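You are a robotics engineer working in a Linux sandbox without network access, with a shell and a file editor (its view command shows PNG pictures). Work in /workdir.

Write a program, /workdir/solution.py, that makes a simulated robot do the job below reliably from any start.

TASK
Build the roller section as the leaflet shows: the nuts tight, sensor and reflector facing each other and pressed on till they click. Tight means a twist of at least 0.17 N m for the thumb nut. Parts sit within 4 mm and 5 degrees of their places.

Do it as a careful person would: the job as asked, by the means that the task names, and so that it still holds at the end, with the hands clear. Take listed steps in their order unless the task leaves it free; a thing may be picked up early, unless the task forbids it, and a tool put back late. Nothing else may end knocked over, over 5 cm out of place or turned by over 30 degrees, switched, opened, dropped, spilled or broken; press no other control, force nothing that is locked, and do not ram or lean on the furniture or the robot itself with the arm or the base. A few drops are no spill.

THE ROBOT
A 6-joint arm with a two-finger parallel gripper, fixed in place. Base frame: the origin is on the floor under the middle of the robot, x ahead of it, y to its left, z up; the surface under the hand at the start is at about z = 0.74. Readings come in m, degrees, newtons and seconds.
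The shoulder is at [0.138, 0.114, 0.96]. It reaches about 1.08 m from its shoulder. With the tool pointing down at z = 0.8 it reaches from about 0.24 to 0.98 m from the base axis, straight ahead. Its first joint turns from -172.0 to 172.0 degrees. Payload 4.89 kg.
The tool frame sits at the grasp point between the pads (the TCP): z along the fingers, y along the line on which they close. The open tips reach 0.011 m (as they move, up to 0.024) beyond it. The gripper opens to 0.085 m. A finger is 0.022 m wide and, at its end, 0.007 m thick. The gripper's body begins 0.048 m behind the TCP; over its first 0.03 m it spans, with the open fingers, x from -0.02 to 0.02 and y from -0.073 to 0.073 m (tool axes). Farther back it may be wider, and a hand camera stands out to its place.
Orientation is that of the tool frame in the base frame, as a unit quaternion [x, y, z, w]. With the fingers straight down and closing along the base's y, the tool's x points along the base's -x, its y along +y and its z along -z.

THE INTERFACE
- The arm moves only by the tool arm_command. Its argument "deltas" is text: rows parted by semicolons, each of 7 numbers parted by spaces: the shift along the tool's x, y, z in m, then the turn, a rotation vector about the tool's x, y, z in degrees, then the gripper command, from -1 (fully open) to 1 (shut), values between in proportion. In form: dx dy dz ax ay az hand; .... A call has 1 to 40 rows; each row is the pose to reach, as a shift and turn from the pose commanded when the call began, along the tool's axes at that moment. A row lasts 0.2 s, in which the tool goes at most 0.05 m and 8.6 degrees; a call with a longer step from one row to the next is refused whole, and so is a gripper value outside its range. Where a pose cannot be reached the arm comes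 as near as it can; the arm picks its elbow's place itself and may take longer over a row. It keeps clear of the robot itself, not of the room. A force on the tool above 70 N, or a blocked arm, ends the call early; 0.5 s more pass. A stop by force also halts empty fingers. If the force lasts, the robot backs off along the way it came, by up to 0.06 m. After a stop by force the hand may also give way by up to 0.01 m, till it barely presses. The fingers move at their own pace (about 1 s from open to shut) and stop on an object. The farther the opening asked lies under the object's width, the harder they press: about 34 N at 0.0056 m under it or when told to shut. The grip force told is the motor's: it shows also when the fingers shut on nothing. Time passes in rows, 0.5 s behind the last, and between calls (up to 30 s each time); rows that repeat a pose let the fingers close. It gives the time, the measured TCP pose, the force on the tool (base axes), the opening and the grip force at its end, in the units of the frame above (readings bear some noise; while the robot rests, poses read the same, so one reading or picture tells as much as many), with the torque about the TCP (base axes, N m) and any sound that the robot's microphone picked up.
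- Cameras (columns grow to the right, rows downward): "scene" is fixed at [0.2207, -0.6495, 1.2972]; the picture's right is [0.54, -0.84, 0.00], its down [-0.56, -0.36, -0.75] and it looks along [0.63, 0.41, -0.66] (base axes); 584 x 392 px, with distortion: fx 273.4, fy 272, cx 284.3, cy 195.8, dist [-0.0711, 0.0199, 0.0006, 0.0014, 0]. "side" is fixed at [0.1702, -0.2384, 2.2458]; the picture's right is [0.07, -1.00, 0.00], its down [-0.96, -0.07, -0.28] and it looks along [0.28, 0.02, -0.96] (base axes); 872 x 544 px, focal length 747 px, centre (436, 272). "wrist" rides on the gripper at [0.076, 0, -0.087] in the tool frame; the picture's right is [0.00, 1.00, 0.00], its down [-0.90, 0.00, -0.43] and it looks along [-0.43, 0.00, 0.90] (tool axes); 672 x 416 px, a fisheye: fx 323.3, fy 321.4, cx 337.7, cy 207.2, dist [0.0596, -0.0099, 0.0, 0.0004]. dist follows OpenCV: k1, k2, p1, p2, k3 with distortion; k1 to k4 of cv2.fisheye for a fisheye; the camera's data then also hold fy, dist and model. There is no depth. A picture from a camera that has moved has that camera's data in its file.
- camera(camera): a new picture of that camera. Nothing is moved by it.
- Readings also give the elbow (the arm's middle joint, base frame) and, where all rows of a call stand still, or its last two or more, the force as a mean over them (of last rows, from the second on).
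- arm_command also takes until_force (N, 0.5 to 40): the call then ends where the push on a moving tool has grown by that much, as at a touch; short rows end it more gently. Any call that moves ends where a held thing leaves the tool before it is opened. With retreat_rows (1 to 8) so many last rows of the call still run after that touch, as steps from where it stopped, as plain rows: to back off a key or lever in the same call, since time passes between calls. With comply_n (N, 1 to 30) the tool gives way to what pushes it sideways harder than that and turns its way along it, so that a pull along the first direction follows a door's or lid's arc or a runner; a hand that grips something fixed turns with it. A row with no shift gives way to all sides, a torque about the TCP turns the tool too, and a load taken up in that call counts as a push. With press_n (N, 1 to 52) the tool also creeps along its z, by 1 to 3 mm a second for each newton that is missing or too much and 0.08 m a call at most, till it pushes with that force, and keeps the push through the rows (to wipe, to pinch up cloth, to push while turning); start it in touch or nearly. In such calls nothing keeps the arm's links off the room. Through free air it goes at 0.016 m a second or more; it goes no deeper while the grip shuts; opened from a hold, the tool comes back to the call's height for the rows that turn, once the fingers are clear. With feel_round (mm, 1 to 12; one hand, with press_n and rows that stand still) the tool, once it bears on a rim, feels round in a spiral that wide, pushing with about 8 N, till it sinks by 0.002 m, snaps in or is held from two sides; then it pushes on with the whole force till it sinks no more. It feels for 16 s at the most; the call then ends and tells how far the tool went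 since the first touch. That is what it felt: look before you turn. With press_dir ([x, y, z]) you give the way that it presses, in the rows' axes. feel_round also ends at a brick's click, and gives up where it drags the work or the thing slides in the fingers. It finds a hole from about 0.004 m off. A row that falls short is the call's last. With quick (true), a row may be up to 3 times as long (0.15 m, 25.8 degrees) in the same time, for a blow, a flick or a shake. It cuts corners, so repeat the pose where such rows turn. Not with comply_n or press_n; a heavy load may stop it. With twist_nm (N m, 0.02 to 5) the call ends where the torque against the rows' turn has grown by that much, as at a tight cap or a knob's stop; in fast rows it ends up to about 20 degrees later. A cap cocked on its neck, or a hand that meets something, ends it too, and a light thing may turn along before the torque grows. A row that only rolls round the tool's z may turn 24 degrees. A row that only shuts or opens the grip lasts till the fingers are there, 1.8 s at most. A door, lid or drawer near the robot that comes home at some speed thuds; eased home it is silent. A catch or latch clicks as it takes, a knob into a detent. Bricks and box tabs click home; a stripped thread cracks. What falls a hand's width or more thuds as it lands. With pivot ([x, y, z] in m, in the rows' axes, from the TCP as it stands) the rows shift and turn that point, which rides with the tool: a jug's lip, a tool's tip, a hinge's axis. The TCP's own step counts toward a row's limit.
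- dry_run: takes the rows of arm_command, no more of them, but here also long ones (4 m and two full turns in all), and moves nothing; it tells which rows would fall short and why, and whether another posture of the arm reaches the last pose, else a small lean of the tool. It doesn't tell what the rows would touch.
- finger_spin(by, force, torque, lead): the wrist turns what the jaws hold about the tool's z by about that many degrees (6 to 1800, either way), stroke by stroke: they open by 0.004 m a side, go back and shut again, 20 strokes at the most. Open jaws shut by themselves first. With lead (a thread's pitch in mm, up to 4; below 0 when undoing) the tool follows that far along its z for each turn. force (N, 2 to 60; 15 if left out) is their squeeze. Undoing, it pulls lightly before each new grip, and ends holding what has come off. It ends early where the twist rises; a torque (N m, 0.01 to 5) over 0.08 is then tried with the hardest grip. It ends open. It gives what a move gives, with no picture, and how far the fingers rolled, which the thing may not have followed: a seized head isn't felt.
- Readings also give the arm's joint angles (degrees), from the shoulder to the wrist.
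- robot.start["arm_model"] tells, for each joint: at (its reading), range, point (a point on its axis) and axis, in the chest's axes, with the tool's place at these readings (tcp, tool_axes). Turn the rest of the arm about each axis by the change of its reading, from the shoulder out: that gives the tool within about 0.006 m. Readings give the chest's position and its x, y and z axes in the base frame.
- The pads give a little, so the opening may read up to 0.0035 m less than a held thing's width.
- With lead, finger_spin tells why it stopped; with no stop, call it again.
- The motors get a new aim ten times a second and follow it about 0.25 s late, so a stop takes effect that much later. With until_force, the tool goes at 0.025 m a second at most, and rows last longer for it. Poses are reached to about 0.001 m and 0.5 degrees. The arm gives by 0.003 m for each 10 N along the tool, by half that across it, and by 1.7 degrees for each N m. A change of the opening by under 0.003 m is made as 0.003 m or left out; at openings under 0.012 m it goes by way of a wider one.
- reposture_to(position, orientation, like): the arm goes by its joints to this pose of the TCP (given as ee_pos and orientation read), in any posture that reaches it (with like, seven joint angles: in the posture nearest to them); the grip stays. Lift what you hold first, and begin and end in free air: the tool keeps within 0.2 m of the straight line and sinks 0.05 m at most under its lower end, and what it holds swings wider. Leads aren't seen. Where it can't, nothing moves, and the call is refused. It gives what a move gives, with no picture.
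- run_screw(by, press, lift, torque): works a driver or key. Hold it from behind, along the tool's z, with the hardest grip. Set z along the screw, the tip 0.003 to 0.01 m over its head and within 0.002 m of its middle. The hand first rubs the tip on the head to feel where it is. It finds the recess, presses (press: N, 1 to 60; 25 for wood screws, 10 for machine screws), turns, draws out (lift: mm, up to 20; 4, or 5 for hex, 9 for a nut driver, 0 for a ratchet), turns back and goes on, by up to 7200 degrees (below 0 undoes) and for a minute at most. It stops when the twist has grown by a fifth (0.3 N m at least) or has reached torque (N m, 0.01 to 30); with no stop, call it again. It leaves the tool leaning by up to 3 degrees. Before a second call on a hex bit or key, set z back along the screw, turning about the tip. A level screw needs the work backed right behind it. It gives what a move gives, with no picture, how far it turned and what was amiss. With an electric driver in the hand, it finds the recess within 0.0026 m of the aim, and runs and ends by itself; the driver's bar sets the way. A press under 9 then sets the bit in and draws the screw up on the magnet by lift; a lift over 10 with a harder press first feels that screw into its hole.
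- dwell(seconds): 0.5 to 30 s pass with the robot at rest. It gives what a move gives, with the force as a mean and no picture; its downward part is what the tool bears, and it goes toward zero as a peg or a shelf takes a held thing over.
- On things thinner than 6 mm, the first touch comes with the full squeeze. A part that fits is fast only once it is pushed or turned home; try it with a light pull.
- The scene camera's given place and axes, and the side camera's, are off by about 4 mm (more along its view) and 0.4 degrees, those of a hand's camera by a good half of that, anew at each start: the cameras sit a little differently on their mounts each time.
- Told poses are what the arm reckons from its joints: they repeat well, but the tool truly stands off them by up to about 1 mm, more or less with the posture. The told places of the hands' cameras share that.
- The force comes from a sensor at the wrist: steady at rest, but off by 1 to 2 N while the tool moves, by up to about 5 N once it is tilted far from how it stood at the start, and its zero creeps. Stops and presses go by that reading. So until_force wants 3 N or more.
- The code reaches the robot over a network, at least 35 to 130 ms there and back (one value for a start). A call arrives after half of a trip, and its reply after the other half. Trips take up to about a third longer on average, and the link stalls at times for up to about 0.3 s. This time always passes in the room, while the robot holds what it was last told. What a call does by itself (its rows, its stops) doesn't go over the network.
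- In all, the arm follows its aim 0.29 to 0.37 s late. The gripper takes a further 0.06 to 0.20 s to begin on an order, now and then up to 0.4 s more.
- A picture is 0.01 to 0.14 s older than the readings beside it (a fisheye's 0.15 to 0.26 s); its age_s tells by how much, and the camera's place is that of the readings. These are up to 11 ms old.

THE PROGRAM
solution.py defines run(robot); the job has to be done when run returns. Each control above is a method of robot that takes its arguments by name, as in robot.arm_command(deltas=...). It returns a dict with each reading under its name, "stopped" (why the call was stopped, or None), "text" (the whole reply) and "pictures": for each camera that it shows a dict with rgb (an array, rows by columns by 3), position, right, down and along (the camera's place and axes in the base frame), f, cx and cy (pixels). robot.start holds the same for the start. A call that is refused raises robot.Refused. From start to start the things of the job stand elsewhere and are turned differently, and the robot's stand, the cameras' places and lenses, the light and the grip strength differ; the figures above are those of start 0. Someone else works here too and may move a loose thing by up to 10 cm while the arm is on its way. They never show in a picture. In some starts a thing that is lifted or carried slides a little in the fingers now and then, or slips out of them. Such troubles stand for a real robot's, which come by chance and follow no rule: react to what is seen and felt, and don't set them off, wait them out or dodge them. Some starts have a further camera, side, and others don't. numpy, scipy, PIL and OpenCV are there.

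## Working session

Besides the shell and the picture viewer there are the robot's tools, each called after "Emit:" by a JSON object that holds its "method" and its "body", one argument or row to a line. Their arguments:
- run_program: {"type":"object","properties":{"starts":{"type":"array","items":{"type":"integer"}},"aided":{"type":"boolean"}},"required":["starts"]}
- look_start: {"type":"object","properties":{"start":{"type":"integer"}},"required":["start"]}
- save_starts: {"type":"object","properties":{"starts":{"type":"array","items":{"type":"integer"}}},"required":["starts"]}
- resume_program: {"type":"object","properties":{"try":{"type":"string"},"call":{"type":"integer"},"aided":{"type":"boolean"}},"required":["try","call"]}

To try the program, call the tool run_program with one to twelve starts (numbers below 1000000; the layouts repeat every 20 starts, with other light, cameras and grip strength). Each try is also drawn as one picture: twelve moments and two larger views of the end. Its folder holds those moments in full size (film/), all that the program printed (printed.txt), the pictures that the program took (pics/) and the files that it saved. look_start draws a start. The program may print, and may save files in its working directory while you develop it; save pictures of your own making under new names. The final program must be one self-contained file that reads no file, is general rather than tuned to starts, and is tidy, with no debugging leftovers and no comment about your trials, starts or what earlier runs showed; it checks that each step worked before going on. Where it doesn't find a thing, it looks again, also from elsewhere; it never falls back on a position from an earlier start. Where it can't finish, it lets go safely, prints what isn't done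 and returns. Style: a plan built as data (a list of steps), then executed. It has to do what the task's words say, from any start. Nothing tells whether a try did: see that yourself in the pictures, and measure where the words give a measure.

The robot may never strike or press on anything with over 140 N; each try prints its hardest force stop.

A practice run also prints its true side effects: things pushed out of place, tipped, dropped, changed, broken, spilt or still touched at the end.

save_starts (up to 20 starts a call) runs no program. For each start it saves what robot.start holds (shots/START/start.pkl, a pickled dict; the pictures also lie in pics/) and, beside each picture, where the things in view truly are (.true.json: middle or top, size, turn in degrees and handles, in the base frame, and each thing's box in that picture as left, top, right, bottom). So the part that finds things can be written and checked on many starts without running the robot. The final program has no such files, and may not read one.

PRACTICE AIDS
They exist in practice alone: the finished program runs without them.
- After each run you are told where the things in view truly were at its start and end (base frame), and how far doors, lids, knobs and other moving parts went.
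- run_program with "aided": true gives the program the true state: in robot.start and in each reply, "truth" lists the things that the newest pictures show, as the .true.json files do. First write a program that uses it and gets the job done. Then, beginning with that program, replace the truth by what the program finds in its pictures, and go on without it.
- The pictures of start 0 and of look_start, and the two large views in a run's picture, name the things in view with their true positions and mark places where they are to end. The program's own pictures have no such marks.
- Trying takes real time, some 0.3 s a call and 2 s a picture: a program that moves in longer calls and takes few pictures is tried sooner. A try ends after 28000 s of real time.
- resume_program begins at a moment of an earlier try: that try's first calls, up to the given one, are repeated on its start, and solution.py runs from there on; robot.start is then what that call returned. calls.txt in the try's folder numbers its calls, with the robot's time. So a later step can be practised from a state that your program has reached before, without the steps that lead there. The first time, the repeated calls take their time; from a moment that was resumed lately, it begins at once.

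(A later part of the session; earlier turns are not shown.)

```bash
        transfer = seating() or self.to_bench(part, turning(), upright, seating)
        for rest in sorted(part.kind.rests, key=lambda rest: -rest[2, :3] @ part.pose[2, :3]):
            transfer = transfer or self.to_bench(part, turning(rest), rest, lambda: seating() or turning())
''')
E
cat > src/i_worker.py <<'E'


# ---------------------------------------------------------------- looking, carrying, picking up

# Where the camera goes to see the whole bench: x, y and the tool's lean.
OVERVIEWS = (((0.62, 0.22, -14), (0.62, -0.08, -14), (0.44, -0.40, -18), (0.60, -0.45, -10), (0.66, -0.42, 10),
              (0.66, -0.08, 8)),
             ((0.70, 0.25, 5), (0.46, 0.15, -20), (0.44, -0.15, -20), (0.42, -0.55, -15), (0.58, -0.52, 10),
              (0.72, -0.25, 5)))
OVERVIEW_HEIGHT = 0.45


def eye_pose(eye, yaw, lean):
    return hand_pose(eye, yaw, lean) @ shift(*-CAMERA)


def around(point, radius):
    return point[:2] + np.array([[-radius], [radius]])


class Worker:
    """The arm, its camera and what is known of the bench."""

    def __init__(self, robot, kit):
        self.robot, self.kit = robot, kit
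        self.arm = Arm(robot)
        self.scene = Scene(self.arm.kinematics)
        self.stations = itertools.cycle(OVERVIEWS)
        self.mount, self.bench_colour = np.eye(4), None
        self.rack = self.part = self.grip = self.held = None

    def look(self):
        picture = self.robot.camera(camera='wrist')['pictures']['wrist']
        view = View(picture, self.arm.opening, self.mount, self.bench_colour)
        self.bench_colour = view.bench_colour
        keep_state(self)  # dev
        return view

    def travel(self, goal):
        load = apply(self.held, self.part.kind.shape.hull) if self.part else None
        waypoints = self.scene.route(self.arm.pose, goal, self.arm.opening, load)
        if waypoints is None:
            raise Setback('there is no free way for the hand')
        pace = dict(step=0.025, swing=5.0) if self.part else {}
        if not self.arm.move(*waypoints, **pace):
            raise Setback('the arm was stopped on its way')

    def look_from(self, poses):
        """Views from those of the poses that the arm gets to."""
        views = []
        for pose in poses:
            if self.scene.admits(pose, FULL_OPENING, 0.02) and self.scene.route(self.arm.pose, pose, FULL_OPENING):
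                self.travel(pose)
                views.append(self.look())
        return views

    def overview(self):
        return self.look_from(eye_pose((x, y, self.scene.level + OVERVIEW_HEIGHT), 0.4 * heading((x, y)), lean)
                              for x, y, lean in next(self.stations))

    def look_round(self, point, yaws, height):
        """Views of a point from several sides."""
        return self.look_from(flat(point, heading(point) + yaw) @ eye_pose((-0.16 * height, 0, height), 0, 0)
                              for yaw in yaws)

    def search(self, what, finder, views):
        """What the finder makes of these views, or else of new ones from other places, which then replace them."""
        for again in (False, True, True):
            if again:
                views[:] = self.overview()
            found = finder(views)
            if found:
                return found[0]
        raise Setback('the %s cannot be found' % what)

    def frames_in(self, views):
        sightings = find(THE_FRAME, views, self.scene.area, self.scene.level, 2)
        trace('frames', [(s.pose[:2, 3], s.likeness, s.support) for s in sightings])  # dev
        return [sighting.pose for sighting in sightings if sighting.support > 0.3]

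    def survey(self):
        """Finds the frame, calibrates the camera on it, and finds everything else."""
        scene = self.scene
        self.arm.set_opening(FULL_OPENING)
        views = self.overview()
        scene.area = find_bench(views, scene.level)
        scene.frame = self.search('frame', self.frames_in, views)
        leaflet = self.search('leaflet', lambda seen: [s.pose for s in find_leaflet(seen, scene.area, scene.level)
                                                       if s.support > 0.3], views)
        scene.fixtures = [(LEAFLET, leaflet)]
        close = self.look_round(scene.frame[:3, 3], (30, 110, -130, -50), 0.31)
        if len(close) < 2:
            raise Setback('the frame cannot be seen from close by')
        rough = fit(FRAME, scene.frame, close, outline=0.01).pose
        rough = flat((*rough[:2, 3], scene.level), heading(rough[:, 0]))
        mount, scene.frame = calibrate(close + best_views(views, FRAME, rough, 3), rough, self.mount)
        trace('mount', untwist(mount) * 1e3, 'frame', scene.frame[:3, 3], heading(scene.frame[:, 0]), [fit(FRAME, scene.frame, [view], search=0).support for view in close])  # dev
        if min(fit(FRAME, scene.frame, [view], search=0).support for view in close) < 0.4:
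            raise Setback('the frame is no longer where it was')
        self.mount = mount
        for view in views:
            view.pose = view.told @ mount
        rack = self.search('rack', lambda seen: [s.pose for s in find_rack(seen, scene.area, scene.level)
                                                 if s.likeness > 0.88], views)
        scene.fixtures.append((RACK, rack))
        self.rack = [rack @ shift(x * MM, 0, RACK_LEVEL * MM) for x in SLOTS]
        brake = max(self.rack, key=lambda seat: likeness(BRAKE_ROLLER, seat, best_views(views, ROLLER, seat)))
        scene.loose = [Part(BRAKE_ROLLER if seat is brake else STEEL_ROLLER, seat) for seat in self.rack]
        self.find_loose(views)

    def missing(self, kind):
        """How many parts of a kind are neither on the frame nor at a known place."""
        known = [part.kind for part in self.scene.loose] + [fitted for fitted, _ in self.scene.fitted]
        return self.kit.count(kind) - known.count(kind)

    def adopt(self, kind, sightings):
        """Takes the best sightings that have room to be true for the missing parts of a kind."""
        trace('sightings', kind.name, [(middle_of(kind.shape, s.pose), round(s.pose[2, 2], 1), round(s.likeness, 2), round(s.support, 2), round(s.firmness, 2)) for s in ranked(sightings)[:self.missing(kind) + 2] if s.likeness > 0.5])  # dev
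        for seen in ranked(sightings):
            if (self.missing(kind) and seen.likeness > 0.65 and seen.support > 0.45 and seen.firmness > 0.2
                    and self.scene.has_room(kind.shape, seen.pose)):
                self.scene.loose.append(Part(kind, seen.pose))

    def find_loose(self, views, lost_at=None):
        """Finds the missing parts: on the bench, in the slots and, round where one was lost, on other things."""
        scene = self.scene
        slots = self.rack + [scene.frame @ shift(x * MM, 0, AXLE_LEVEL * MM) for x in SLOTS]
        for kind in [kind for kind in dict.fromkeys(self.kit) if self.missing(kind)]:
            things = scene.obstacles()
            sightings = find(kind, views, scene.area, scene.level, 2 * self.missing(kind) + 1, things)
            if kind.shape is ROLLER:
                sightings += [judge(kind, slot, views, things) for slot in slots if scene.has_room(ROLLER, slot)]
            self.adopt(kind, [seen for seen in sightings if seen.support > 0.6 or lost_at is None])
            if self.missing(kind) and lost_at is not None:
                self.adopt(kind, sightings + find_fallen(kind, views, around(lost_at, 0.2), scene.level, scene.obstacles()))

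    def take_stock(self):
        """Finds the frame and the loose parts anew; rollers in the rack are kept until they are missed."""
        scene = self.scene
        lost_at = np.r_[self.arm.pose[:2, 3], scene.level]
        views = self.look_round(lost_at, (-70, 0, 70), 0.28) + self.overview()
        seen = fit(FRAME, scene.frame, best_views(views, FRAME, scene.frame), hidden_by=scene.assembly())
        trace('frame again', seen.support)  # dev
        if seen.support < 0.4:
            scene.frame = self.search('frame', self.frames_in, views)
        scene.loose = [part for part in scene.loose if any(gap(part.pose, slot)[0] < 0.005 for slot in self.rack)]
        self.find_loose(views, lost_at)

    def locate(self, part):
        """Measures a loose part from close by."""
        view, others = self.look(), self.scene.obstacles(part)
        seen = judge(part.kind, part.pose, [view], others)
        trace('judged', part.kind.name, (middle_of(part.kind.shape, seen.pose) - part.middle) * 1e3, seen.likeness, seen.support, seen.firmness)  # dev
        if part.kind.shape is not ROLLER:
            found = find(part.kind, [view], around(part.middle, 0.02), self.scene.level, 1, others)
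            if found and found[0].merit > seen.merit + 0.1:
                seen = found[0]
                trace('found', (middle_of(part.kind.shape, seen.pose) - part.middle) * 1e3, seen.pose[2, :3], seen.likeness, seen.support)  # dev
        sketch('locate', view, [(part.kind.shape, seen.pose)])  # dev
        if seen.support < 0.35 or seen.likeness < 0.6:
            self.scene.loose.remove(part)
            raise Setback('the %s is no longer where it was' % part.kind.name)
        part.pose = seen.pose

    def approach(self, part, seats):
        """Brings the open hand over a part; gives the next move on the part's way to one of the seats."""
        self.arm.jaws = -1.0
        for _ in range(4):
            transfer, expected = self.scene.transfer(part, seats), part.pose
            self.travel(transfer.grip.pose @ shift(z=-HOVER))
            self.locate(part)
            distance, angle = gap(expected, part.pose)
            if distance < 0.004 and angle < 4:
                transfer.grip.pose = part.pose @ inverse(expected) @ transfer.grip.pose
                return transfer
        raise Setback('the %s looks different each time' % part.kind.name)

    def straddle(self, part, pose, opening):
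        """Lowers the open fingers round a part and sees that it is still there."""
        arm = self.arm
        arm.set_opening(opening)
        above = pose @ shift(z=-0.035)
        arm.move(above)
        arm.settle(above, 0.4 * MM, 0.4)
        if not arm.feel(pose[:3, 3] - arm.pose[:3, 3], 8):
            raise Setback('a finger met something beside the %s' % part.kind.name)
        view = self.look()
        others = [thing for thing in self.scene.obstacles() if gap(thing[1], part.pose)[0] > 0.01]
        seen = judge(part.kind, part.pose, [view], others)
        trace('between', part.kind.name, (middle_of(part.kind.shape, seen.pose) - part.middle) * 1e3, gap(seen.pose, part.pose)[1], seen.likeness, seen.support, seen.firmness)  # dev
        sketch('between', view, [(part.kind.shape, seen.pose)])  # dev
        if seen.likeness < 0.55 or seen.firmness < 0.15 or gap(seen.pose, part.pose)[0] > 0.004:
            raise Setback('the %s has been moved' % part.kind.name)

    def pick(self, part, grip):
        arm = self.arm
        trace('grip', part.kind.name, math.degrees(math.acos(min(1, -grip.pose[2, 2]))), grip.roll, grip.width, grip.pose[:3, 3])  # dev
        self.scene.loose.remove(part)
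        self.grip, self.held = grip, grip.held
        self.straddle(part, grip.pose, grip.opening)
        arm.set_opening(0)
        trace('shut', arm.opening)  # dev
        if not -0.0035 < arm.opening - grip.width < (0.009 if grip.roll else 0.002):
            raise Setback('the fingers did not shut squarely on the %s' % part.kind.name)
        self.part, arm.holding = part, grip.width
        if not arm.move(raised(arm.pose, LIFT), step=0.005, until_force=9):
            self.part, arm.holding = None, 0.0
            raise Setback('the %s does not come free' % part.kind.name)

    def measure_held(self, view):
        """Finds how the part sits in the fingers; tells whether that could be made out."""
        shape, pads = self.part.kind.shape, self.arm.pose @ shift(z=tip_reach(self.arm.opening) - 0.008)
        expected = inverse(pads) @ self.arm.pose @ self.held
        result = still = fit(shape, pads @ expected, [view], HELD_STILL, pads, search=0)
        if still.support < 0.68 or still.firmness < 0.55:
            slides = [shift(x * MM, 0, z * MM) @ turn(Y, tilt) @ expected
                      for x, z, tilt in itertools.product((-6, 0, 6), (-4, 4), (-18, -10, -5, 0, 5, 10, 18))]
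            trials = [fit(shape, pads @ slide, [view], HELD_SLID, pads, search=0.004) for slide in slides]

            def worth(trial):
                distance, angle = gap(pads @ expected, trial.pose)
                return trial.support + trial.firmness - 0.1 * (trial is not still) - 8 * distance - 0.008 * angle

            result = max([still] + trials, key=worth)
        trace('held', self.part.kind.name, *[x for r in (still, result) for x in (untwist(inverse(pads) @ r.pose @ inverse(expected)) * 1e3, r.support, r.firmness)], '' if result is still else 'SLID')  # dev
        true_held(self, pads, expected)  # dev
        self.held = inverse(self.arm.pose) @ result.pose
        sketch('held', view, [(shape, result.pose)])  # dev
        return result.support > 0.35

    def measure_frame(self, view):
        scene, tool = self.scene, self.arm.pose
        hidden_by = scene.assembly() + ([(self.part.kind.shape, tool @ self.held)] if self.part else [])
        pivot = shift(*tool[:2, 3], scene.level + RAIL_TOP * MM)
        result = fit(FRAME, scene.frame, [view], FRAME_PLAY, pivot, hidden_by)
        trace('frame', untwist(inverse(pivot) @ result.pose @ inverse(scene.frame) @ pivot) * 1e3, result.support, result.firmness)  # dev
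        if result.support < 0.4:
            raise Setback('the frame is no longer where it was')
        scene.frame = result.pose

    def release(self):
        """Opens the fingers and draws them back."""
        self.part = None
        self.arm.set_opening(self.grip.opening)
        self.arm.move(self.arm.pose @ shift(z=-0.05), step=0.01)

    def put_down(self, spot):
        """Lowers the held part to that pose until it touches, and lets go."""
        part, arm = self.part, self.arm

        def above():
            poses = [raised(spot @ inverse(held), 0.03) for held in (self.held, self.grip.held)]
            return poses[0] if arm.kinematics.reaches(poses[0]) and poses[0][2, 2] < -0.45 else poses[1]

        self.travel(above())
        self.measure_held(self.look())
        arm.move(above(), step=0.01)
        arm.feel(-0.04 * Z, 4)
        trace('put down', (arm.pose - spot @ inverse(self.held))[:3, 3] * 1e3)  # dev
        self.release()
        part.pose = spot
        self.scene.loose.append(part)

    def fetch(self, kind, seats):
        """Ends with a part of that kind in the hand; gives the seat that it can go on as it is held."""
        parts = [part for part in self.scene.loose if part.kind is kind]
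        if not parts:
            raise Setback('there is no %s in sight' % kind.name)
        part = min(parts, key=lambda part: np.linalg.norm(part.middle - apply(self.scene.frame, seats[0][:3, 3])))
        for _ in range(6):
            transfer = self.approach(part, seats)
            self.pick(part, transfer.grip)
            if transfer.seat is not None:
                return transfer.seat
            self.put_down(transfer.spot)
        raise Setback('the %s cannot be gripped as it has to be' % kind.name)

    def free_hand(self):
        """Puts a held part back where it came from, and lifts the open hand clear of everything."""
        arm = self.arm
        if arm.holding and arm.move(raised(arm.pose, 0.02), step=0.005, until_force=6):
            self.put_down(self.part.pose)
        elif self.grip and 0.002 < arm.opening < 0.07:
            self.release()
        self.part = None
        heights = [height for height in (0.02, 0.04, 0.06) if arm.kinematics.reaches(raised(arm.pose, height))]
        arm.move(raised(arm.pose, max(heights, default=0.0)), step=0.02)
        arm.set_opening(FULL_OPENING)
E
cat > src/j_job.py <<'E'


# ---------------------------------------------------------------- the job

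ATTEMPTS = 6
THREAD = 6          # mm that a nut travels from its thread's start until it is tight
PITCH = 0.8         # mm
TIGHT = 0.25        # N m, with a margin over what counts as tight


@dataclass
class Way:
    """How a kind of part goes onto its seat, in mm and degrees."""
    hover: float        # the height over the seat from which the camera checks part and frame
    entry: float        # the height at which it is lined up, just clear of what takes it
    within: float       # how closely it is lined up
    degrees: float
    takes: object       # what makes it stay once it touches, and tells whether it does
    yaws: tuple = (0,)  # the turns about the upright under which the part is the same


@dataclass
class Step:
    name: str
    action: object
    kind: Kind
    seat: np.ndarray
    way: Way = None


def rests(arm, height):
    """A part that is only laid in has to come nearly all the way down."""
    return height < 6.5 * MM


def catches(arm, height):
    """A nut has to hold against a light pull; if it doesn't, it is felt onto its stud."""
    if not arm.feel(0.004 * Z, 5):
        return True
    arm.send([arm.pose] * 2, press_n=8, feel_round=4)
    arm.send([arm.pose] * 4, press_n=1)
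    return not arm.feel(0.004 * Z, 5)


def clicks(arm, height):
    """A post is pressed on until it clicks."""
    arm.sounds = ''
    arm.send([arm.pose] * 2, press_n=22, feel_round=3)
    for force in (24, 30):
        if 'snap' not in arm.sounds:
            arm.send([arm.pose] * 12, press_n=force)
    trace('pressed', arm.force, arm.sounds)  # dev
    arm.send([arm.pose] * 8, press_n=2)
    return 'snap' in arm.sounds


def sits(worker, kind, seat, views):
    """The sighting of a part on that seat of the frame, if the views show it there."""
    scene = worker.scene
    place = scene.frame @ seat
    others = [thing for thing in scene.obstacles() if thing[0] is FRAME or gap(thing[1], place)[0] > 0.01]
    seen = judge(kind, place, views, others, spread=ON_SEAT)
    trace('seated', kind.name, untwist(inverse(place) @ seen.pose) * 1e3, seen.likeness, seen.support, seen.firmness)  # dev
    sketch('seated', best_views(views, kind.shape, place)[0], [(kind.shape, seen.pose)])  # dev
    distance, angle = gap(place, seen.pose)
    if seen.support > 0.4 and seen.firmness > 0.25 and seen.likeness > 0.55 and distance < 3 * MM and angle < 3:
        return seen
    return None


def confirm(worker, kind, seat):
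    """Sees that a part sits on its seat: from where the hand is, or else from other sides."""
    scene = worker.scene
    others = [entry for entry in scene.fitted if gap(entry[1], seat)[0] > 0.01]
    scene.fitted = others + [(kind, seat)]
    view = worker.look()
    worker.measure_frame(view)
    if not sits(worker, kind, seat, [view]):
        worker.free_hand()
        views = worker.look_round(apply(scene.frame, seat[:3, 3]), (-80, 0, 80), 0.21)
        if not sits(worker, kind, seat, views + [view]):
            return False
    return True


def place(worker, step):
    """Fetches a part, lowers it onto its seat until it stays there, lets go and checks it."""
    arm, scene, way = worker.arm, worker.scene, step.way
    seat = worker.fetch(step.kind, [step.seat @ turn(Z, yaw) for yaw in way.yaws])
    for _ in range(3):
        worker.travel(raised(scene.frame @ seat @ inverse(worker.held), way.hover * MM))
        view = worker.look()
        if not worker.measure_held(view):
            raise Setback('the %s cannot be made out in the fingers' % step.kind.name)
        worker.measure_frame(view)
        home = scene.frame @ seat @ inverse(worker.held)
        entry = raised(home, way.entry * MM)
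        if not (arm.kinematics.reaches(home, 0.5) and scene.admits(entry, arm.opening, 0.0)):
            raise Setback('the %s has slid too far in the fingers' % step.kind.name)
        arm.move(entry, step=0.01)
        arm.settle(entry, way.within * MM, way.degrees, worker.held[:3, 3])
        arm.feel(-(way.entry + 4) * MM * Z, 5)
        trace('touch', step.kind.name, (arm.pose - home)[:3, 3] * 1e3)  # dev
        if way.takes(arm, arm.pose[2, 3] - home[2, 3]):
            break
        trace('NOT TAKEN')  # dev
        arm.move(raised(arm.pose, way.entry * MM), step=0.005, until_force=6)
    else:
        raise Setback('the %s does not go onto its seat' % step.kind.name)
    worker.release()
    if not confirm(worker, step.kind, step.seat):
        scene.fitted.pop()
        raise Setback('the %s does not sit in its place' % step.kind.name)


def tighten(worker, step):
    """Grips a nut that is on its stud and spins it down until the twist rises."""
    arm, scene = worker.arm, worker.scene
    tool = next(scene.spinning_grips(apply(scene.frame, step.seat[:3, 3]), arm.pose), None)
    if tool is None:
        raise Setback('the hand cannot get at the nut')
    if gap(arm.pose, raised(tool, 0.05))[0] > 0.01:
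        worker.travel(raised(tool, 0.05))
    worker.measure_frame(worker.look())
    view = worker.look()
    heights = [raised(step.seat, height * MM) for height in (THREAD, THREAD / 2, 0)]
    seat = max(heights, key=lambda seat: judge(THUMB_NUT, scene.frame @ seat, [view], search=0).merit)
    nut = Part(THUMB_NUT, scene.frame @ seat)
    tool[:3, 3] = nut.pose[:3, 3] + (tip_reach(0.025) + 3.5 * MM) * Z
    worker.straddle(nut, tool, 0.04)
    for _ in range(4):
        reply = arm.take(worker.robot.finger_spin(by=1800, force=15, torque=TIGHT, lead=PITCH))
        trace('rolled', reply['fingers rolled'])  # dev
        if 'twist' in reply['text']:
            break
    worker.release()
    if 'twist' not in reply['text'] or not confirm(worker, THUMB_NUT, step.seat):
        raise Setback('the nut is not tight yet')


def make_plan():
    rolling = Way(hover=30, entry=17, within=0.5, degrees=0.25, takes=rests, yaws=(0, 180))
    guiding = Way(hover=30, entry=19, within=0.3, degrees=0.1, takes=rests)
    threading = Way(hover=34, entry=7, within=0.3, degrees=1, takes=catches, yaws=tuple(range(0, 360, 30)))
    pressing = Way(hover=45, entry=17, within=0.3, degrees=0.3, takes=clicks)

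    def at(x, y, z):
        return shift(x * MM, y * MM, z * MM)

    plan = [Step('brake roller', place, BRAKE_ROLLER, at(BRAKE_SLOT, 0, AXLE_LEVEL), rolling)]
    for n, x in enumerate([x for x in SLOTS if x != BRAKE_SLOT], 1):
        plan.append(Step('steel roller %d' % n, place, STEEL_ROLLER, at(x, 0, AXLE_LEVEL), rolling))
    for n, yaw in enumerate((0, 180), 1):
        plan.append(Step('side guide %d' % n, place, SIDE_GUIDE, turn(Z, yaw) @ at(0, 93, RAIL_TOP), guiding))
    for n, (x, y) in enumerate(STUDS, 1):
        plan.append(Step('thumb nut %d' % n, place, THUMB_NUT, at(x, y, RAIL_TOP + FLANGE + THREAD), threading))
        plan.append(Step('tightening nut %d' % n, tighten, THUMB_NUT, at(x, y, RAIL_TOP + FLANGE)))
    plan.append(Step('sensor', place, BEAM_SENSOR, at(0, PEG_Y, BAR_TOP), pressing))
    plan.append(Step('reflector', place, THE_REFLECTOR, at(0, -PEG_Y, BAR_TOP), pressing))
    return plan


def persist(worker, name, action):
    """Does a thing; after a setback it frees the hand, takes stock and tries again."""
    for attempt in range(ATTEMPTS):
        trace('STEP', name)  # dev
        try:
            if attempt:
                worker.free_hand()
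                if worker.rack:
                    worker.take_stock()
            action()
            return True
        except (Setback, worker.robot.Refused) as setback:
            trace('SETBACK', setback)  # dev
            print('%s: %s' % (name, setback))
    return False


def run(robot):
    plan = make_plan()
    worker = Worker(robot, [step.kind for step in plan if step.action is place])
    if persist(worker, 'survey', worker.survey):
        while plan and persist(worker, plan[0].name, lambda: plan[0].action(worker, plan[0])):
            plan.pop(0)
    persist(worker, 'clearing the hand', worker.free_hand)
    print('Not done: ' + ', '.join(step.name for step in plan) if plan else 'The roller section is built.')
E
python3 - <<'E'
def sub(f,a,b,n=1):
    s=open(f).read(); assert a in s,(f,a); open(f,'w').write(s.replace(a,b,n))
f='/workdir/src/h_scene.py'
sub(f,"    def admits(self",'''    def has_room(self, shape, pose):
        """Whether a thing at that pose would be clear of the other things."""
        middle = middle_of(shape, pose)
        core = middle + 0.7 * (apply(pose, shape.hull) - middle)
        return not self.touches(np.vstack([core, middle]), -0.0015)

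    def admits(self''')
sub(f,"    @staticmethod\n    def clears_bench",'''    def spinning_grips(self, foot, now):
        """Upright tool poses round a nut whose foot is at that point, the nearest to the present one first."""
        for yaw in sorted(range(-180, 180, 30), key=abs):
            pose = hand_pose(foot + 0.035 * Z, heading(-now[:, 0]) + yaw)
            if self.kinematics.reaches(pose) and self.admits(raised(pose, 0.05), 0.04, 0.008):
                yield pose

    @staticmethod
    def clears_bench''')
f='/workdir/dev/log.py'
sub(f,"held=w.grip and w.grip.held,","held=w.held,")
sub(f,"class Logged:",'''def true_held(w, pads, expected):
    if w.robot.truth:
        c = middle_of(w.part.kind.shape, pads @ expected)
        t = min(w.robot.truth, key=lambda t: np.linalg.norm(np.array(t['centre']) - c))
        trace('   true', t['name'], (np.array(t['centre']) - c) @ pads[:3, :3] * 1e3, 'tilt', t['tilt'], 'mine', (middle_of(w.part.kind.shape, w.arm.pose @ w.held) - c) @ pads[:3, :3] * 1e3)
class Logged:''')
s=open('/workdir/src/i_worker.py').read()
s=s.replace("        true_held(self, pads, expected)  # dev\n        self.held = inverse(self.arm.pose) @ result.pose\n","        self.held = inverse(self.arm.pose) @ result.pose\n        true_held(self, pads, expected)  # dev\n")
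open('/workdir/src/i_worker.py','w').write(s)
sub('/workdir/dev/mkres',"        w.grip = Grip(","        w.held = s['held']; w.grip = Grip(")
open('/workdir/dev/nospin.py','w').write('''def tighten(worker, step):
    pass
ATTEMPTS = 4
''')
sub('/workdir/dev/core.py',"def sketch(*a): pass","def sketch(*a): pass\ndef true_held(*a): pass")
E
cat dev/t_find.py dev/t_plan.py
```

```text
from core import *
import time
AREA=np.array([[0.30,-0.78],[1.08,0.45]])
def views_of(st):
    vs=[]
    for f in pics(f'005_start{st}')[1:]:
        vs.append(View(load(f),0.085,np.eye(4),vs[0].bench_colour if vs else None))
    return vs
if __name__=='__main__':
  ims=[]
  for st in [int(a) for a in sys.argv[1:]]:
    vs=views_of(st); T=truth(st)
    F=find(THE_FRAME,vs,AREA,0.74,1)[0]
    mount,P=calibrate(vs,F.pose,np.eye(4)); bench=P[2,3]
    print(st,'mount',untwist(mount)*1e3,'bench %.4f'%bench,'frame', np.round(gap(P,[p for n,_,p in T if n=='roller frame'][0]),4))
    R=find_rack(vs,AREA,bench)[:2]; L=find_leaflet(vs,AREA,bench)
    print('  rack',['%.3f %.3f %.1f %.2f %.2f'%(*s.pose[:2,3],heading(s.pose[:,0]),s.likeness,s.support) for s in R], [p[:2,3] for n,_,p in T if n=='brake roller'])
    print('  leaf',['%.2f %.2f'%(s.likeness,s.support) for s in L[:4]],L[0].pose[:2,3])
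    ims.append(draw(vs[4],[(LEAFLET,L[0].pose),(FULL_RACK,R[0].pose)],sc=1)[::2,::2])
    for kind,name,n in [(SIDE_GUIDE,'side guide',3),(THUMB_NUT,'thumb nut',7),(BEAM_SENSOR,'beam sensor',1),(THE_REFLECTOR,'reflector',1)]:
        t0=time.time(); S=find(kind,vs,AREA,bench,n,[(FRAME,P)]); dt=time.time()-t0
        out=[]
        for s in S:
            g=min((gap(s.pose,p) for nm,_,p in T if nm==name),key=lambda g:g[0])
            out.append('%.0f/%.0f° %.2f %.2f'%(g[0]*1e3,0 if kind is THUMB_NUT else g[1],s.likeness,s.support))
        print('  ',kind.name,' | '.join(out))
  cv2.imwrite('../v/a.png',stack(ims,4))
from core import *
import time
for st in map(int,sys.argv[1:]) if sys.argv[1:] else range(20):
    S=pickle.load(open(f'/workdir/shots/{st}/start.pkl','rb'))
    sc=Scene(Kinematics(S)); sc.area=np.array([[.385,-.84],[1.17,.55]])
    T=truth(st); sc.frame=[p for n,s,p in T if n=='roller frame'][0]
    sc.loose=[Part(KINDS[{'beam sensor':'sensor'}.get(n,n)],p) for n,s,p in T if n!='roller frame']
    for p in sc.loose:
        if p.kind.shape is not ROLLER: p.pose=raised(p.pose,0.74-apply(p.pose,p.kind.shape.corners)[:,2].min())
    out=[]
    def go(p,seats):
        t0=time.time(); o=[]
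        for _ in range(4):
            try: t=sc.transfer(p,seats)
            except Setback as e: o.append('FAIL'); break
            if t.seat is not None: sc.loose.remove(p); sc.fitted.append((p.kind,t.seat)); break
            goal=t.spot@inverse(t.grip.held)
            r=sc.route(raised(t.grip.pose,LIFT),raised(goal,.03),t.grip.width,None)
            o.append('r%.2f l%d/%d w%d d%.2f->%d%s'%(np.hypot(*(p.middle-sc.kinematics.base)[:2]),math.degrees(math.acos(min(1,-t.grip.pose[2,2]))),t.grip.roll,t.grip.width*1e3,np.linalg.norm(p.middle-middle_of(p.kind.shape,t.spot)),math.degrees(math.acos(-goal[2,2])),'' if r else ' NOROUTE')); p.pose=t.spot
        if o: out.append(p.kind.name[-6:]+': '+' | '.join(o)+' (%.1fs)'%(time.time()-t0))
    for x,p in zip(SLOTS,[p for p in sc.loose if p.kind.shape is ROLLER]):
        s=shift(x*MM,0,AXLE_LEVEL*MM); go(p,[s,s@turn(Z,180)])
    for a,p in zip((0,180),[p for p in sc.loose if p.kind is SIDE_GUIDE]): go(p,[turn(Z,a)@shift(0,.093,.046)])
    for (x,y),p in zip(STUDS,[p for p in sc.loose if p.kind is THUMB_NUT]): go(p,[shift(x*MM,y*MM,.056)@turn(Z,a) for a in range(0,360,30)])
    for k,y in ((BEAM_SENSOR,1),(THE_REFLECTOR,-1)):
        for p in [p for p in sc.loose if p.kind is k]: go(p,[shift(0,y*.124,.011)])
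    print(st,'; '.join(out))
```

```bash
cd /workdir; ls; wc -l src/*.py; ls dev; cat src/a_geometry.py src/b_shapes.py src/c_parts.py
```

```text
__pycache__
dev
pics
runs
shots
solution.py
src
start0
v
   82 src/a_geometry.py
  110 src/b_shapes.py
  117 src/c_parts.py
  171 src/d_view.py
  114 src/e_fit.py
  164 src/f_find.py
  147 src/g_arm.py
  226 src/h_scene.py
  288 src/i_worker.py
  187 src/j_job.py
 1606 total
base.py
col.py
core.py
e1.py
e2.py
e3.py
e4.py
e5.py
e6.py
frame_fit.pkl
leaf.py
leaf2.py
log.py
meas.py
meas2.py
mk
mkres
mont.py
nospin.py
plot.py
src_013
st
t_find.py
t_frame.py
t_frame2.py
t_held.py
t_model.py
t_model2.py
t_nut.py
t_nut2.py
t_plan.py
t_roll.py
tools.py
tr
tt.py
"""Builds the roller section: rollers, side guides, thumb nuts, beam sensor and reflector.

Everything is found with the wrist camera, by fitting the parts' drawings to the edges in its
pictures. The job is a list of steps (make_plan), each of which checks its own result.
"""
import itertools
import math
from dataclasses import dataclass, field

import cv2
import numpy as np
from scipy.spatial.transform import Rotation

MM = 1e-3
X, Y, Z = np.eye(3)


# ---------------------------------------------------------------- poses (4 x 4, metres, degrees)

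def shift(x=0.0, y=0.0, z=0.0):
    pose = np.eye(4)
    pose[:3, 3] = x, y, z
    return pose


def turn(axis, degrees):
    pose = np.eye(4)
    pose[:3, :3] = cv2.Rodrigues(np.asarray(axis, float) * math.radians(degrees))[0]
    return pose


def twist(step):
    """The pose for a shift (step[:3]) and a rotation vector in radians (step[3:])."""
    pose = shift(*step[:3])
    pose[:3, :3] = cv2.Rodrigues(np.array(step[3:6], float))[0]
    return pose


def untwist(pose):
    return np.r_[pose[:3, 3], Rotation.from_matrix(pose[:3, :3]).as_rotvec()]


def inverse(pose):
    result = np.eye(4)
    result[:3, :3] = pose[:3, :3].T
    result[:3, 3] = -pose[:3, :3].T @ pose[:3, 3]
    return result


def apply(pose, points):
    return np.asarray(points, float) @ pose[:3, :3].T + pose[:3, 3]


def flat(point, yaw=0.0):
    return shift(*point) @ turn(Z, yaw)


def raised(pose, height):
    return shift(z=height) @ pose


def heading(vector):
    return math.degrees(math.atan2(vector[1], vector[0]))


def wrap(degrees, period=360.0):
    return (degrees + period / 2) % period - period / 2


def gap(a, b):
    """Distance and angle between two poses."""
    step = untwist(inverse(a) @ b)
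    return np.linalg.norm(step[:3]), math.degrees(np.linalg.norm(step[3:]))


def unit(vectors):
    return vectors / (np.linalg.norm(vectors, axis=-1, keepdims=True) + 1e-12)


def hand_pose(point, yaw=0.0, lean=0.0):
    """Fingers down at point, the camera behind them as seen along yaw, the tips leaning forward."""
    return flat(point, yaw) @ turn(Y, 180.0 - lean)


# ---------------------------------------------------------------- shapes

def prism(outline, axis, low, high):
    """A convex solid: an anticlockwise outline (mm) drawn out along an axis, as planes and edges."""
    u, v = (axis + 1) % 3, (axis + 2) % 3
    ends = np.zeros((2, len(outline), 3))
    ends[:, :, [u, v]] = outline
    ends[0, :, axis], ends[1, :, axis] = low, high
    ends *= MM
    along = np.eye(3)[axis]
    normals = np.vstack([unit(np.cross(np.roll(ends[0], -1, 0) - ends[0], along)), -along, along])
    offsets = (normals * np.vstack([ends[0], ends[0, 0], ends[1, 0]])).sum(1)
    edges = [(end[i - 1], end[i]) for end in ends for i in range(len(outline))] + list(zip(*ends))
    return normals, offsets, edges


def box(x0, x1, y0, y1, z0, z1):
    return prism([(x0, y0), (x1, y0), (x1, y1), (x0, y1)], 2, z0, z1)


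def disc(radius, centre=(0, 0), corners=16):
    angles = np.arange(corners) * 2 * math.pi / corners
    return np.c_[np.cos(angles), np.sin(angles)] * radius + centre


class Shape:
    """A part's drawing: solids that hide things, and points along the edges that pictures show."""

    def __init__(self, solids=(), rods=(), holes=(), spacing=2.0):
        """Rods are (axis, centre, radius, low, high), holes (axis, centre, radius, level), in mm."""
        self.rods = rods
        self.axis = None if solids else np.eye(3)[rods[0][0]]
        self.spacing = spacing * MM
        bodies = list(solids) + [prism(disc(r, c, 12), axis, low, high) for axis, c, r, low, high in rods]
        most = max(len(body[1]) for body in bodies)
        self.normals = np.array([np.resize(body[0], (most, 3)) for body in bodies])
        self.offsets = np.array([np.resize(body[1], most) for body in bodies])
        corners = [np.reshape(body[2], (-1, 3)) for body in bodies]
        self.corners = np.unique(np.vstack(corners), axis=0)
        self.low, self.high = np.array([c.min(0) for c in corners]), np.array([c.max(0) for c in corners])
        self.hull = np.vstack([self.corners] + [self._line(a, b, 0.008)[0] for body in bodies for a, b in body[2]])
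        pieces = [self._creases(a, b) for solid in solids for a, b in solid[2]]
        rims = [(axis, c, r, level) for axis, c, r, low, high in rods for level in (low, high)]
        pieces += [self._rim(*rim) for rim in rims + list(holes)]
        self.points, self.tangents = (np.vstack(column) for column in zip(*pieces))

    def _line(self, a, b, spacing=None):
        count = max(1, int(np.linalg.norm(b - a) / (spacing or self.spacing)))
        points = a + (np.arange(count)[:, None] + 0.5) / count * (b - a)
        return points, np.tile(unit(b - a), (count, 1))

    def _creases(self, a, b):
        """The part of a solid's edge that is still an edge once the solids are joined."""
        points, tangents = self._line(a, b)
        across = np.linalg.svd(tangents[:1])[2][1:]
        ring = disc(0.1 * MM, corners=24) @ cv2.Rodrigues(0.07 * Z)[0][:2, :2] @ across
        filled = self.holds((points[:, None] + ring).reshape(-1, 3)).reshape(len(points), -1).sum(1)
        keep = (abs(filled - 12) > 2) & (filled < 22)
        return points[keep], tangents[keep]

    def _rim(self, axis, centre, radius, level):
        u, v = (axis + 1) % 3, (axis + 2) % 3
        circle = disc(1.0, corners=max(20, int(2 * math.pi * radius * MM / self.spacing)))
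        points, tangents = np.zeros((2, len(circle), 3))
        points[:, [u, v]], points[:, axis] = circle * radius + centre, level
        tangents[:, [v, u]] = circle * (1, -1)
        return points * MM, tangents

    def holds(self, points, margin=0.0):
        near = (points[:, None] > self.low - margin) & (points[:, None] < self.high + margin)
        which, solid = np.nonzero(near.all(2))
        depth = (self.normals[solid] * points[which, None]).sum(2) - self.offsets[solid]
        return np.bincount(which, depth.max(1, initial=-1) < margin, len(points)) > 0

    def depths(self, points, eye, margin=0.0):
        """For each point, the share of the way from eye to it that is clear of this shape."""
        rays = points - eye + 1e-10
        enter, leave = 0.0, 1.0
        for k in range(3):
            first = np.outer(1 / rays[:, k], self.low[:, k] - margin - eye[k])
            second = np.outer(1 / rays[:, k], self.high[:, k] + margin - eye[k])
            enter = np.maximum(enter, np.minimum(first, second))
            leave = np.minimum(leave, np.maximum(first, second))
        which, solid = np.nonzero(enter < leave)
        slope = np.einsum('nfk,nk->nf', self.normals[solid], rays[which]) + 1e-14
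        crossing = (self.offsets + margin - self.normals @ eye)[solid] / slope
        enter = np.where(slope < 0, crossing, 0.0).max(1, initial=0.0)
        leave = np.where(slope > 0, crossing, 1.0).min(1, initial=1.0)
        depths = np.ones(len(points))
        np.minimum.at(depths, which[enter < leave], enter[enter < leave])
        return depths

    def edges(self, eye):
        """Points and directions of the edges and outlines that can be seen from eye."""
        pieces = [(self.points, self.tangents)]
        for axis, centre, radius, low, high in self.rods:
            u, v = (axis + 1) % 3, (axis + 2) % 3
            towards = eye[[u, v]] / MM - centre
            if np.linalg.norm(towards) > 1.2 * radius:
                spread = math.acos(radius / np.linalg.norm(towards))
                for angle in math.atan2(towards[1], towards[0]) + np.array([-spread, spread]):
                    ends = np.zeros((2, 3))
                    ends[:, [u, v]] = np.add(centre, [radius * math.cos(angle), radius * math.sin(angle)])
                    ends[:, axis] = low, high
                    pieces.append(self._line(*ends * MM))
        points, tangents = (np.vstack(column) for column in zip(*pieces))
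        seen = self.depths(points, eye, -0.12 * MM) == 1
        return points[seen], tangents[seen]


# ---------------------------------------------------------------- the kit (mm, in each part's own axes)
# The frame's x runs along its rails, its y towards the yellow peg, its z up from the bench.

SLOTS = (-100, -50, 0, 50, 100)
BRAKE_SLOT = 50
STUDS = [(x, y) for y in (-93, 93) for x in (-130, 130)]
RAIL_TOP, STUD_TOP, AXLE_LEVEL, BAR_TOP, PEG_TOP, PEG_Y = 47, 61.5, 39, 12, 25.5, 124
FLANGE, RACK_LEVEL = 6, 24
ROLLER_STEPS = ((15, 77.6), (14.95, 81), (4.1, 96.3))


def frame_shape():
    solids = [box(-17.8, 17.8, -139.7, 139.7, 1, BAR_TOP), box(-147.7, -112, -103, 103, 1, BAR_TOP),
              box(112, 147.7, -103, 103, 1, BAR_TOP), box(-5.8, 5.8, PEG_Y - 5.8, PEG_Y + 5.8, BAR_TOP, PEG_TOP),
              box(-10.8, 10.8, -PEG_Y - 2.8, -PEG_Y + 2.8, BAR_TOP, PEG_TOP)]
    cuts = [-147.7] + [x + half for x in SLOTS for half in (-4.5, 4.5)] + [147.7]
    for y0, y1 in ((-103, -83), (83, 103)):
        solids.append(box(cuts[0], cuts[-1], y0, y1, BAR_TOP, 35))
        for a, b in zip(cuts[::2], cuts[1::2]):
            first, last = a + (1.6 if a > cuts[0] else 0), b - (1.6 if b < cuts[-1] else 0)
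            solids.append(prism([(35, a), (43.5, a), (RAIL_TOP, first), (RAIL_TOP, last), (43.5, b), (35, b)],
                                1, y0, y1))
    return Shape(solids, [(2, stud, 2.3, RAIL_TOP, STUD_TOP) for stud in STUDS], spacing=3)


def rack_shape(rollers):
    cuts = [-122.5] + [x + half for x in SLOTS for half in (-6, 6)] + [122.5]
    solids = [box(-115, 115, -85, 85, 0, 4)]
    for y0, y1 in ((-97, -85), (85, 97)):
        solids += [box(cuts[0], cuts[-1], y0, y1, 0, 20)]
        solids += [box(a, b, y0, y1, 20, 26) for a, b in zip(cuts[::2], cuts[1::2])]
    rods = [(1, (RACK_LEVEL, x), radius, -half, half) for x in rollers for radius, half in ROLLER_STEPS]
    return Shape(solids, rods, spacing=3)


FRAME = frame_shape()
RACK, FULL_RACK = rack_shape(()), rack_shape(SLOTS)
LEAFLET = Shape([prism([(-96, 0), (96, 0), (40, 265)], 0, -210, 210)], spacing=6)
LEAFLET_FOOT = Shape([box(-210, 210, -96, -66, 0, 1)])
ROLLER = Shape(rods=[(1, (0, 0), radius, -half, half) for radius, half in ROLLER_STEPS])
GUIDE = Shape([box(-145, 145, -10, 10, 0.4, FLANGE),
               prism([(FLANGE, -94.7), (30.1, -80), (30.1, 80), (FLANGE, 94.7)], 1, -10, -4.9)],
              holes=[(2, (x, 0), 3.6, FLANGE) for x in (-130, 130)])
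NUT = Shape(rods=[(2, (0, 0), 12.5, 5.3, 15.7), (2, (0, 0), 7, 0, 5.3)], holes=[(2, (0, 0), 2.8, 15.7)], spacing=1)
SENSOR = Shape([box(-16.8, 16.8, -13.6, 13.6, 0, 19.8), box(-8.7, 8.7, -8.4, 8.4, 19.8, 59.5),
                box(-14.4, 14.4, -11.1, 11.4, 59.5, 89.4)], holes=[(1, (73.7, 0), 9.7, -11.1)], spacing=1.2)
REFLECTOR = Shape([box(-17.8, 17.8, -13.7, 13.7, 0, 19.3), box(-8.8, 8.8, -5.1, 5.1, 19.3, 56.6),
                   box(-19.6, 19.6, -5.2, 5, 56.6, 91.7), box(-17.2, 17.2, 5, 6.3, 58.8, 89.6)], spacing=1.2)


@dataclass
class Site:
    """Where a part can be gripped: a point and a line across it (its own axes), with sizes in mm.

    The finger tips go past the point by depth, but stay over the bench by floor. The camera
    should be on the side that outlook points to, where it sees an end of the part.
    """
    point: tuple
    across: np.ndarray
    width: float
    depth: float
    cost: float = 0.0
    floor: float = 2.0
    rolls: tuple = (0,)
    outlook: tuple = (0, 0, 0)


@dataclass(eq=False)
class Kind:
    """A kind of thing: its drawing, its colour, the ways it can rest and the faces that tell them apart.

    Turns are those about the upright that leave its footprint much the same when it stands.
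    """
    name: str
    shape: Shape
    colour: str
    rests: tuple = (np.eye(4),)
    yaw_step: float = 3.0
    turns: tuple = (0, 180)
    marks: tuple = ()
    sites: tuple = ()

    def resting(self, rest):
        """Its pose when it rests that way with its middle over the origin."""
        corners = apply(rest, self.shape.corners)
        middle = (corners.min(0) + corners.max(0)) / 2
        return shift(-middle[0], -middle[1], -corners[:, 2].min()) @ rest


def post_kind(name, shape, colour, face, tilts, head, foot, neck):
    """Sensor and reflector: a head on a foot. Tilts tell how it lies on its faces and on its sides."""
    rests = (np.eye(4), turn(X, tilts[0]), turn(X, -tilts[1]),
             turn(X, tilts[2]) @ turn(Z, 90), turn(X, tilts[2]) @ turn(Z, -90))
    marks = tuple(((0, side * head[1] / 2, 74), side * Y, colour, side != face) for side in (1, -1))
    sites = (Site((0, 0.5, 70), X, head[0], 9), Site((0, 0.5, 70), Y, head[1], 9, 3),
             Site((0, 0, 10), X, foot[0], 9, 20), Site((0, 0, 10), Y, foot[1], 9, 20),
             Site((0, 0, 10), Z, 19.6, -neck, 30))
    return Kind(name, shape, colour, rests, 10.0, (0, 90, 180, 270), marks, sites)


THE_FRAME = Kind('frame', FRAME, 'grey',
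                 marks=tuple(((0, side * PEG_Y, PEG_TOP), Z, 'yellow', side > 0) for side in (1, -1)))
THE_RACK = Kind('rack', FULL_RACK, 'solid')
THE_LEAFLET = Kind('leaflet', LEAFLET, 'solid')
ROLLER_SITES = tuple(Site((0, y, 0), X, width, depth, abs(y) + 12 - depth, outlook=y * Y) for y, width, depth in
                     [(y, 30, depth) for y in (0, -25, 25, -50, 50) for depth in (12, 5)] + [(-94, 8, 5), (94, 8, 5)])
BRAKE_ROLLER = Kind('brake roller', ROLLER, 'green', turns=(0,), sites=ROLLER_SITES)
STEEL_ROLLER = Kind('steel roller', ROLLER, 'grey', turns=(0,), sites=ROLLER_SITES)
SIDE_GUIDE = Kind('side guide', GUIDE, 'blue', (np.eye(4), turn(X, 90)), 2.0,
                  sites=tuple(Site((x, -7.5, 20), Y, 5, 10.5, abs(abs(x) - 45) / 2, 8, (0, 15, -15, 28, -28), x * X)
                              for x in (-45, 45, -60, 60, -25, 25, 0)))
THUMB_NUT = Kind('thumb nut', NUT, 'dark', (np.eye(4), turn(X, 90), turn(X, 180)), 15.0, (0,),
                 sites=tuple(Site((0, 0, 10), turn(Z, yaw)[:3, 0], 25, 7.5) for yaw in range(0, 180, 15)))
BEAM_SENSOR = post_kind('sensor', SENSOR, 'yellow', -1, (90, 91.4, 91.9), (29.5, 23), (34, 28), 13.5)
THE_REFLECTOR = post_kind('reflector', REFLECTOR, 'red', 1, (96.5, 96, 88), (39.5, 11.4), (36, 28), 11.5)
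```

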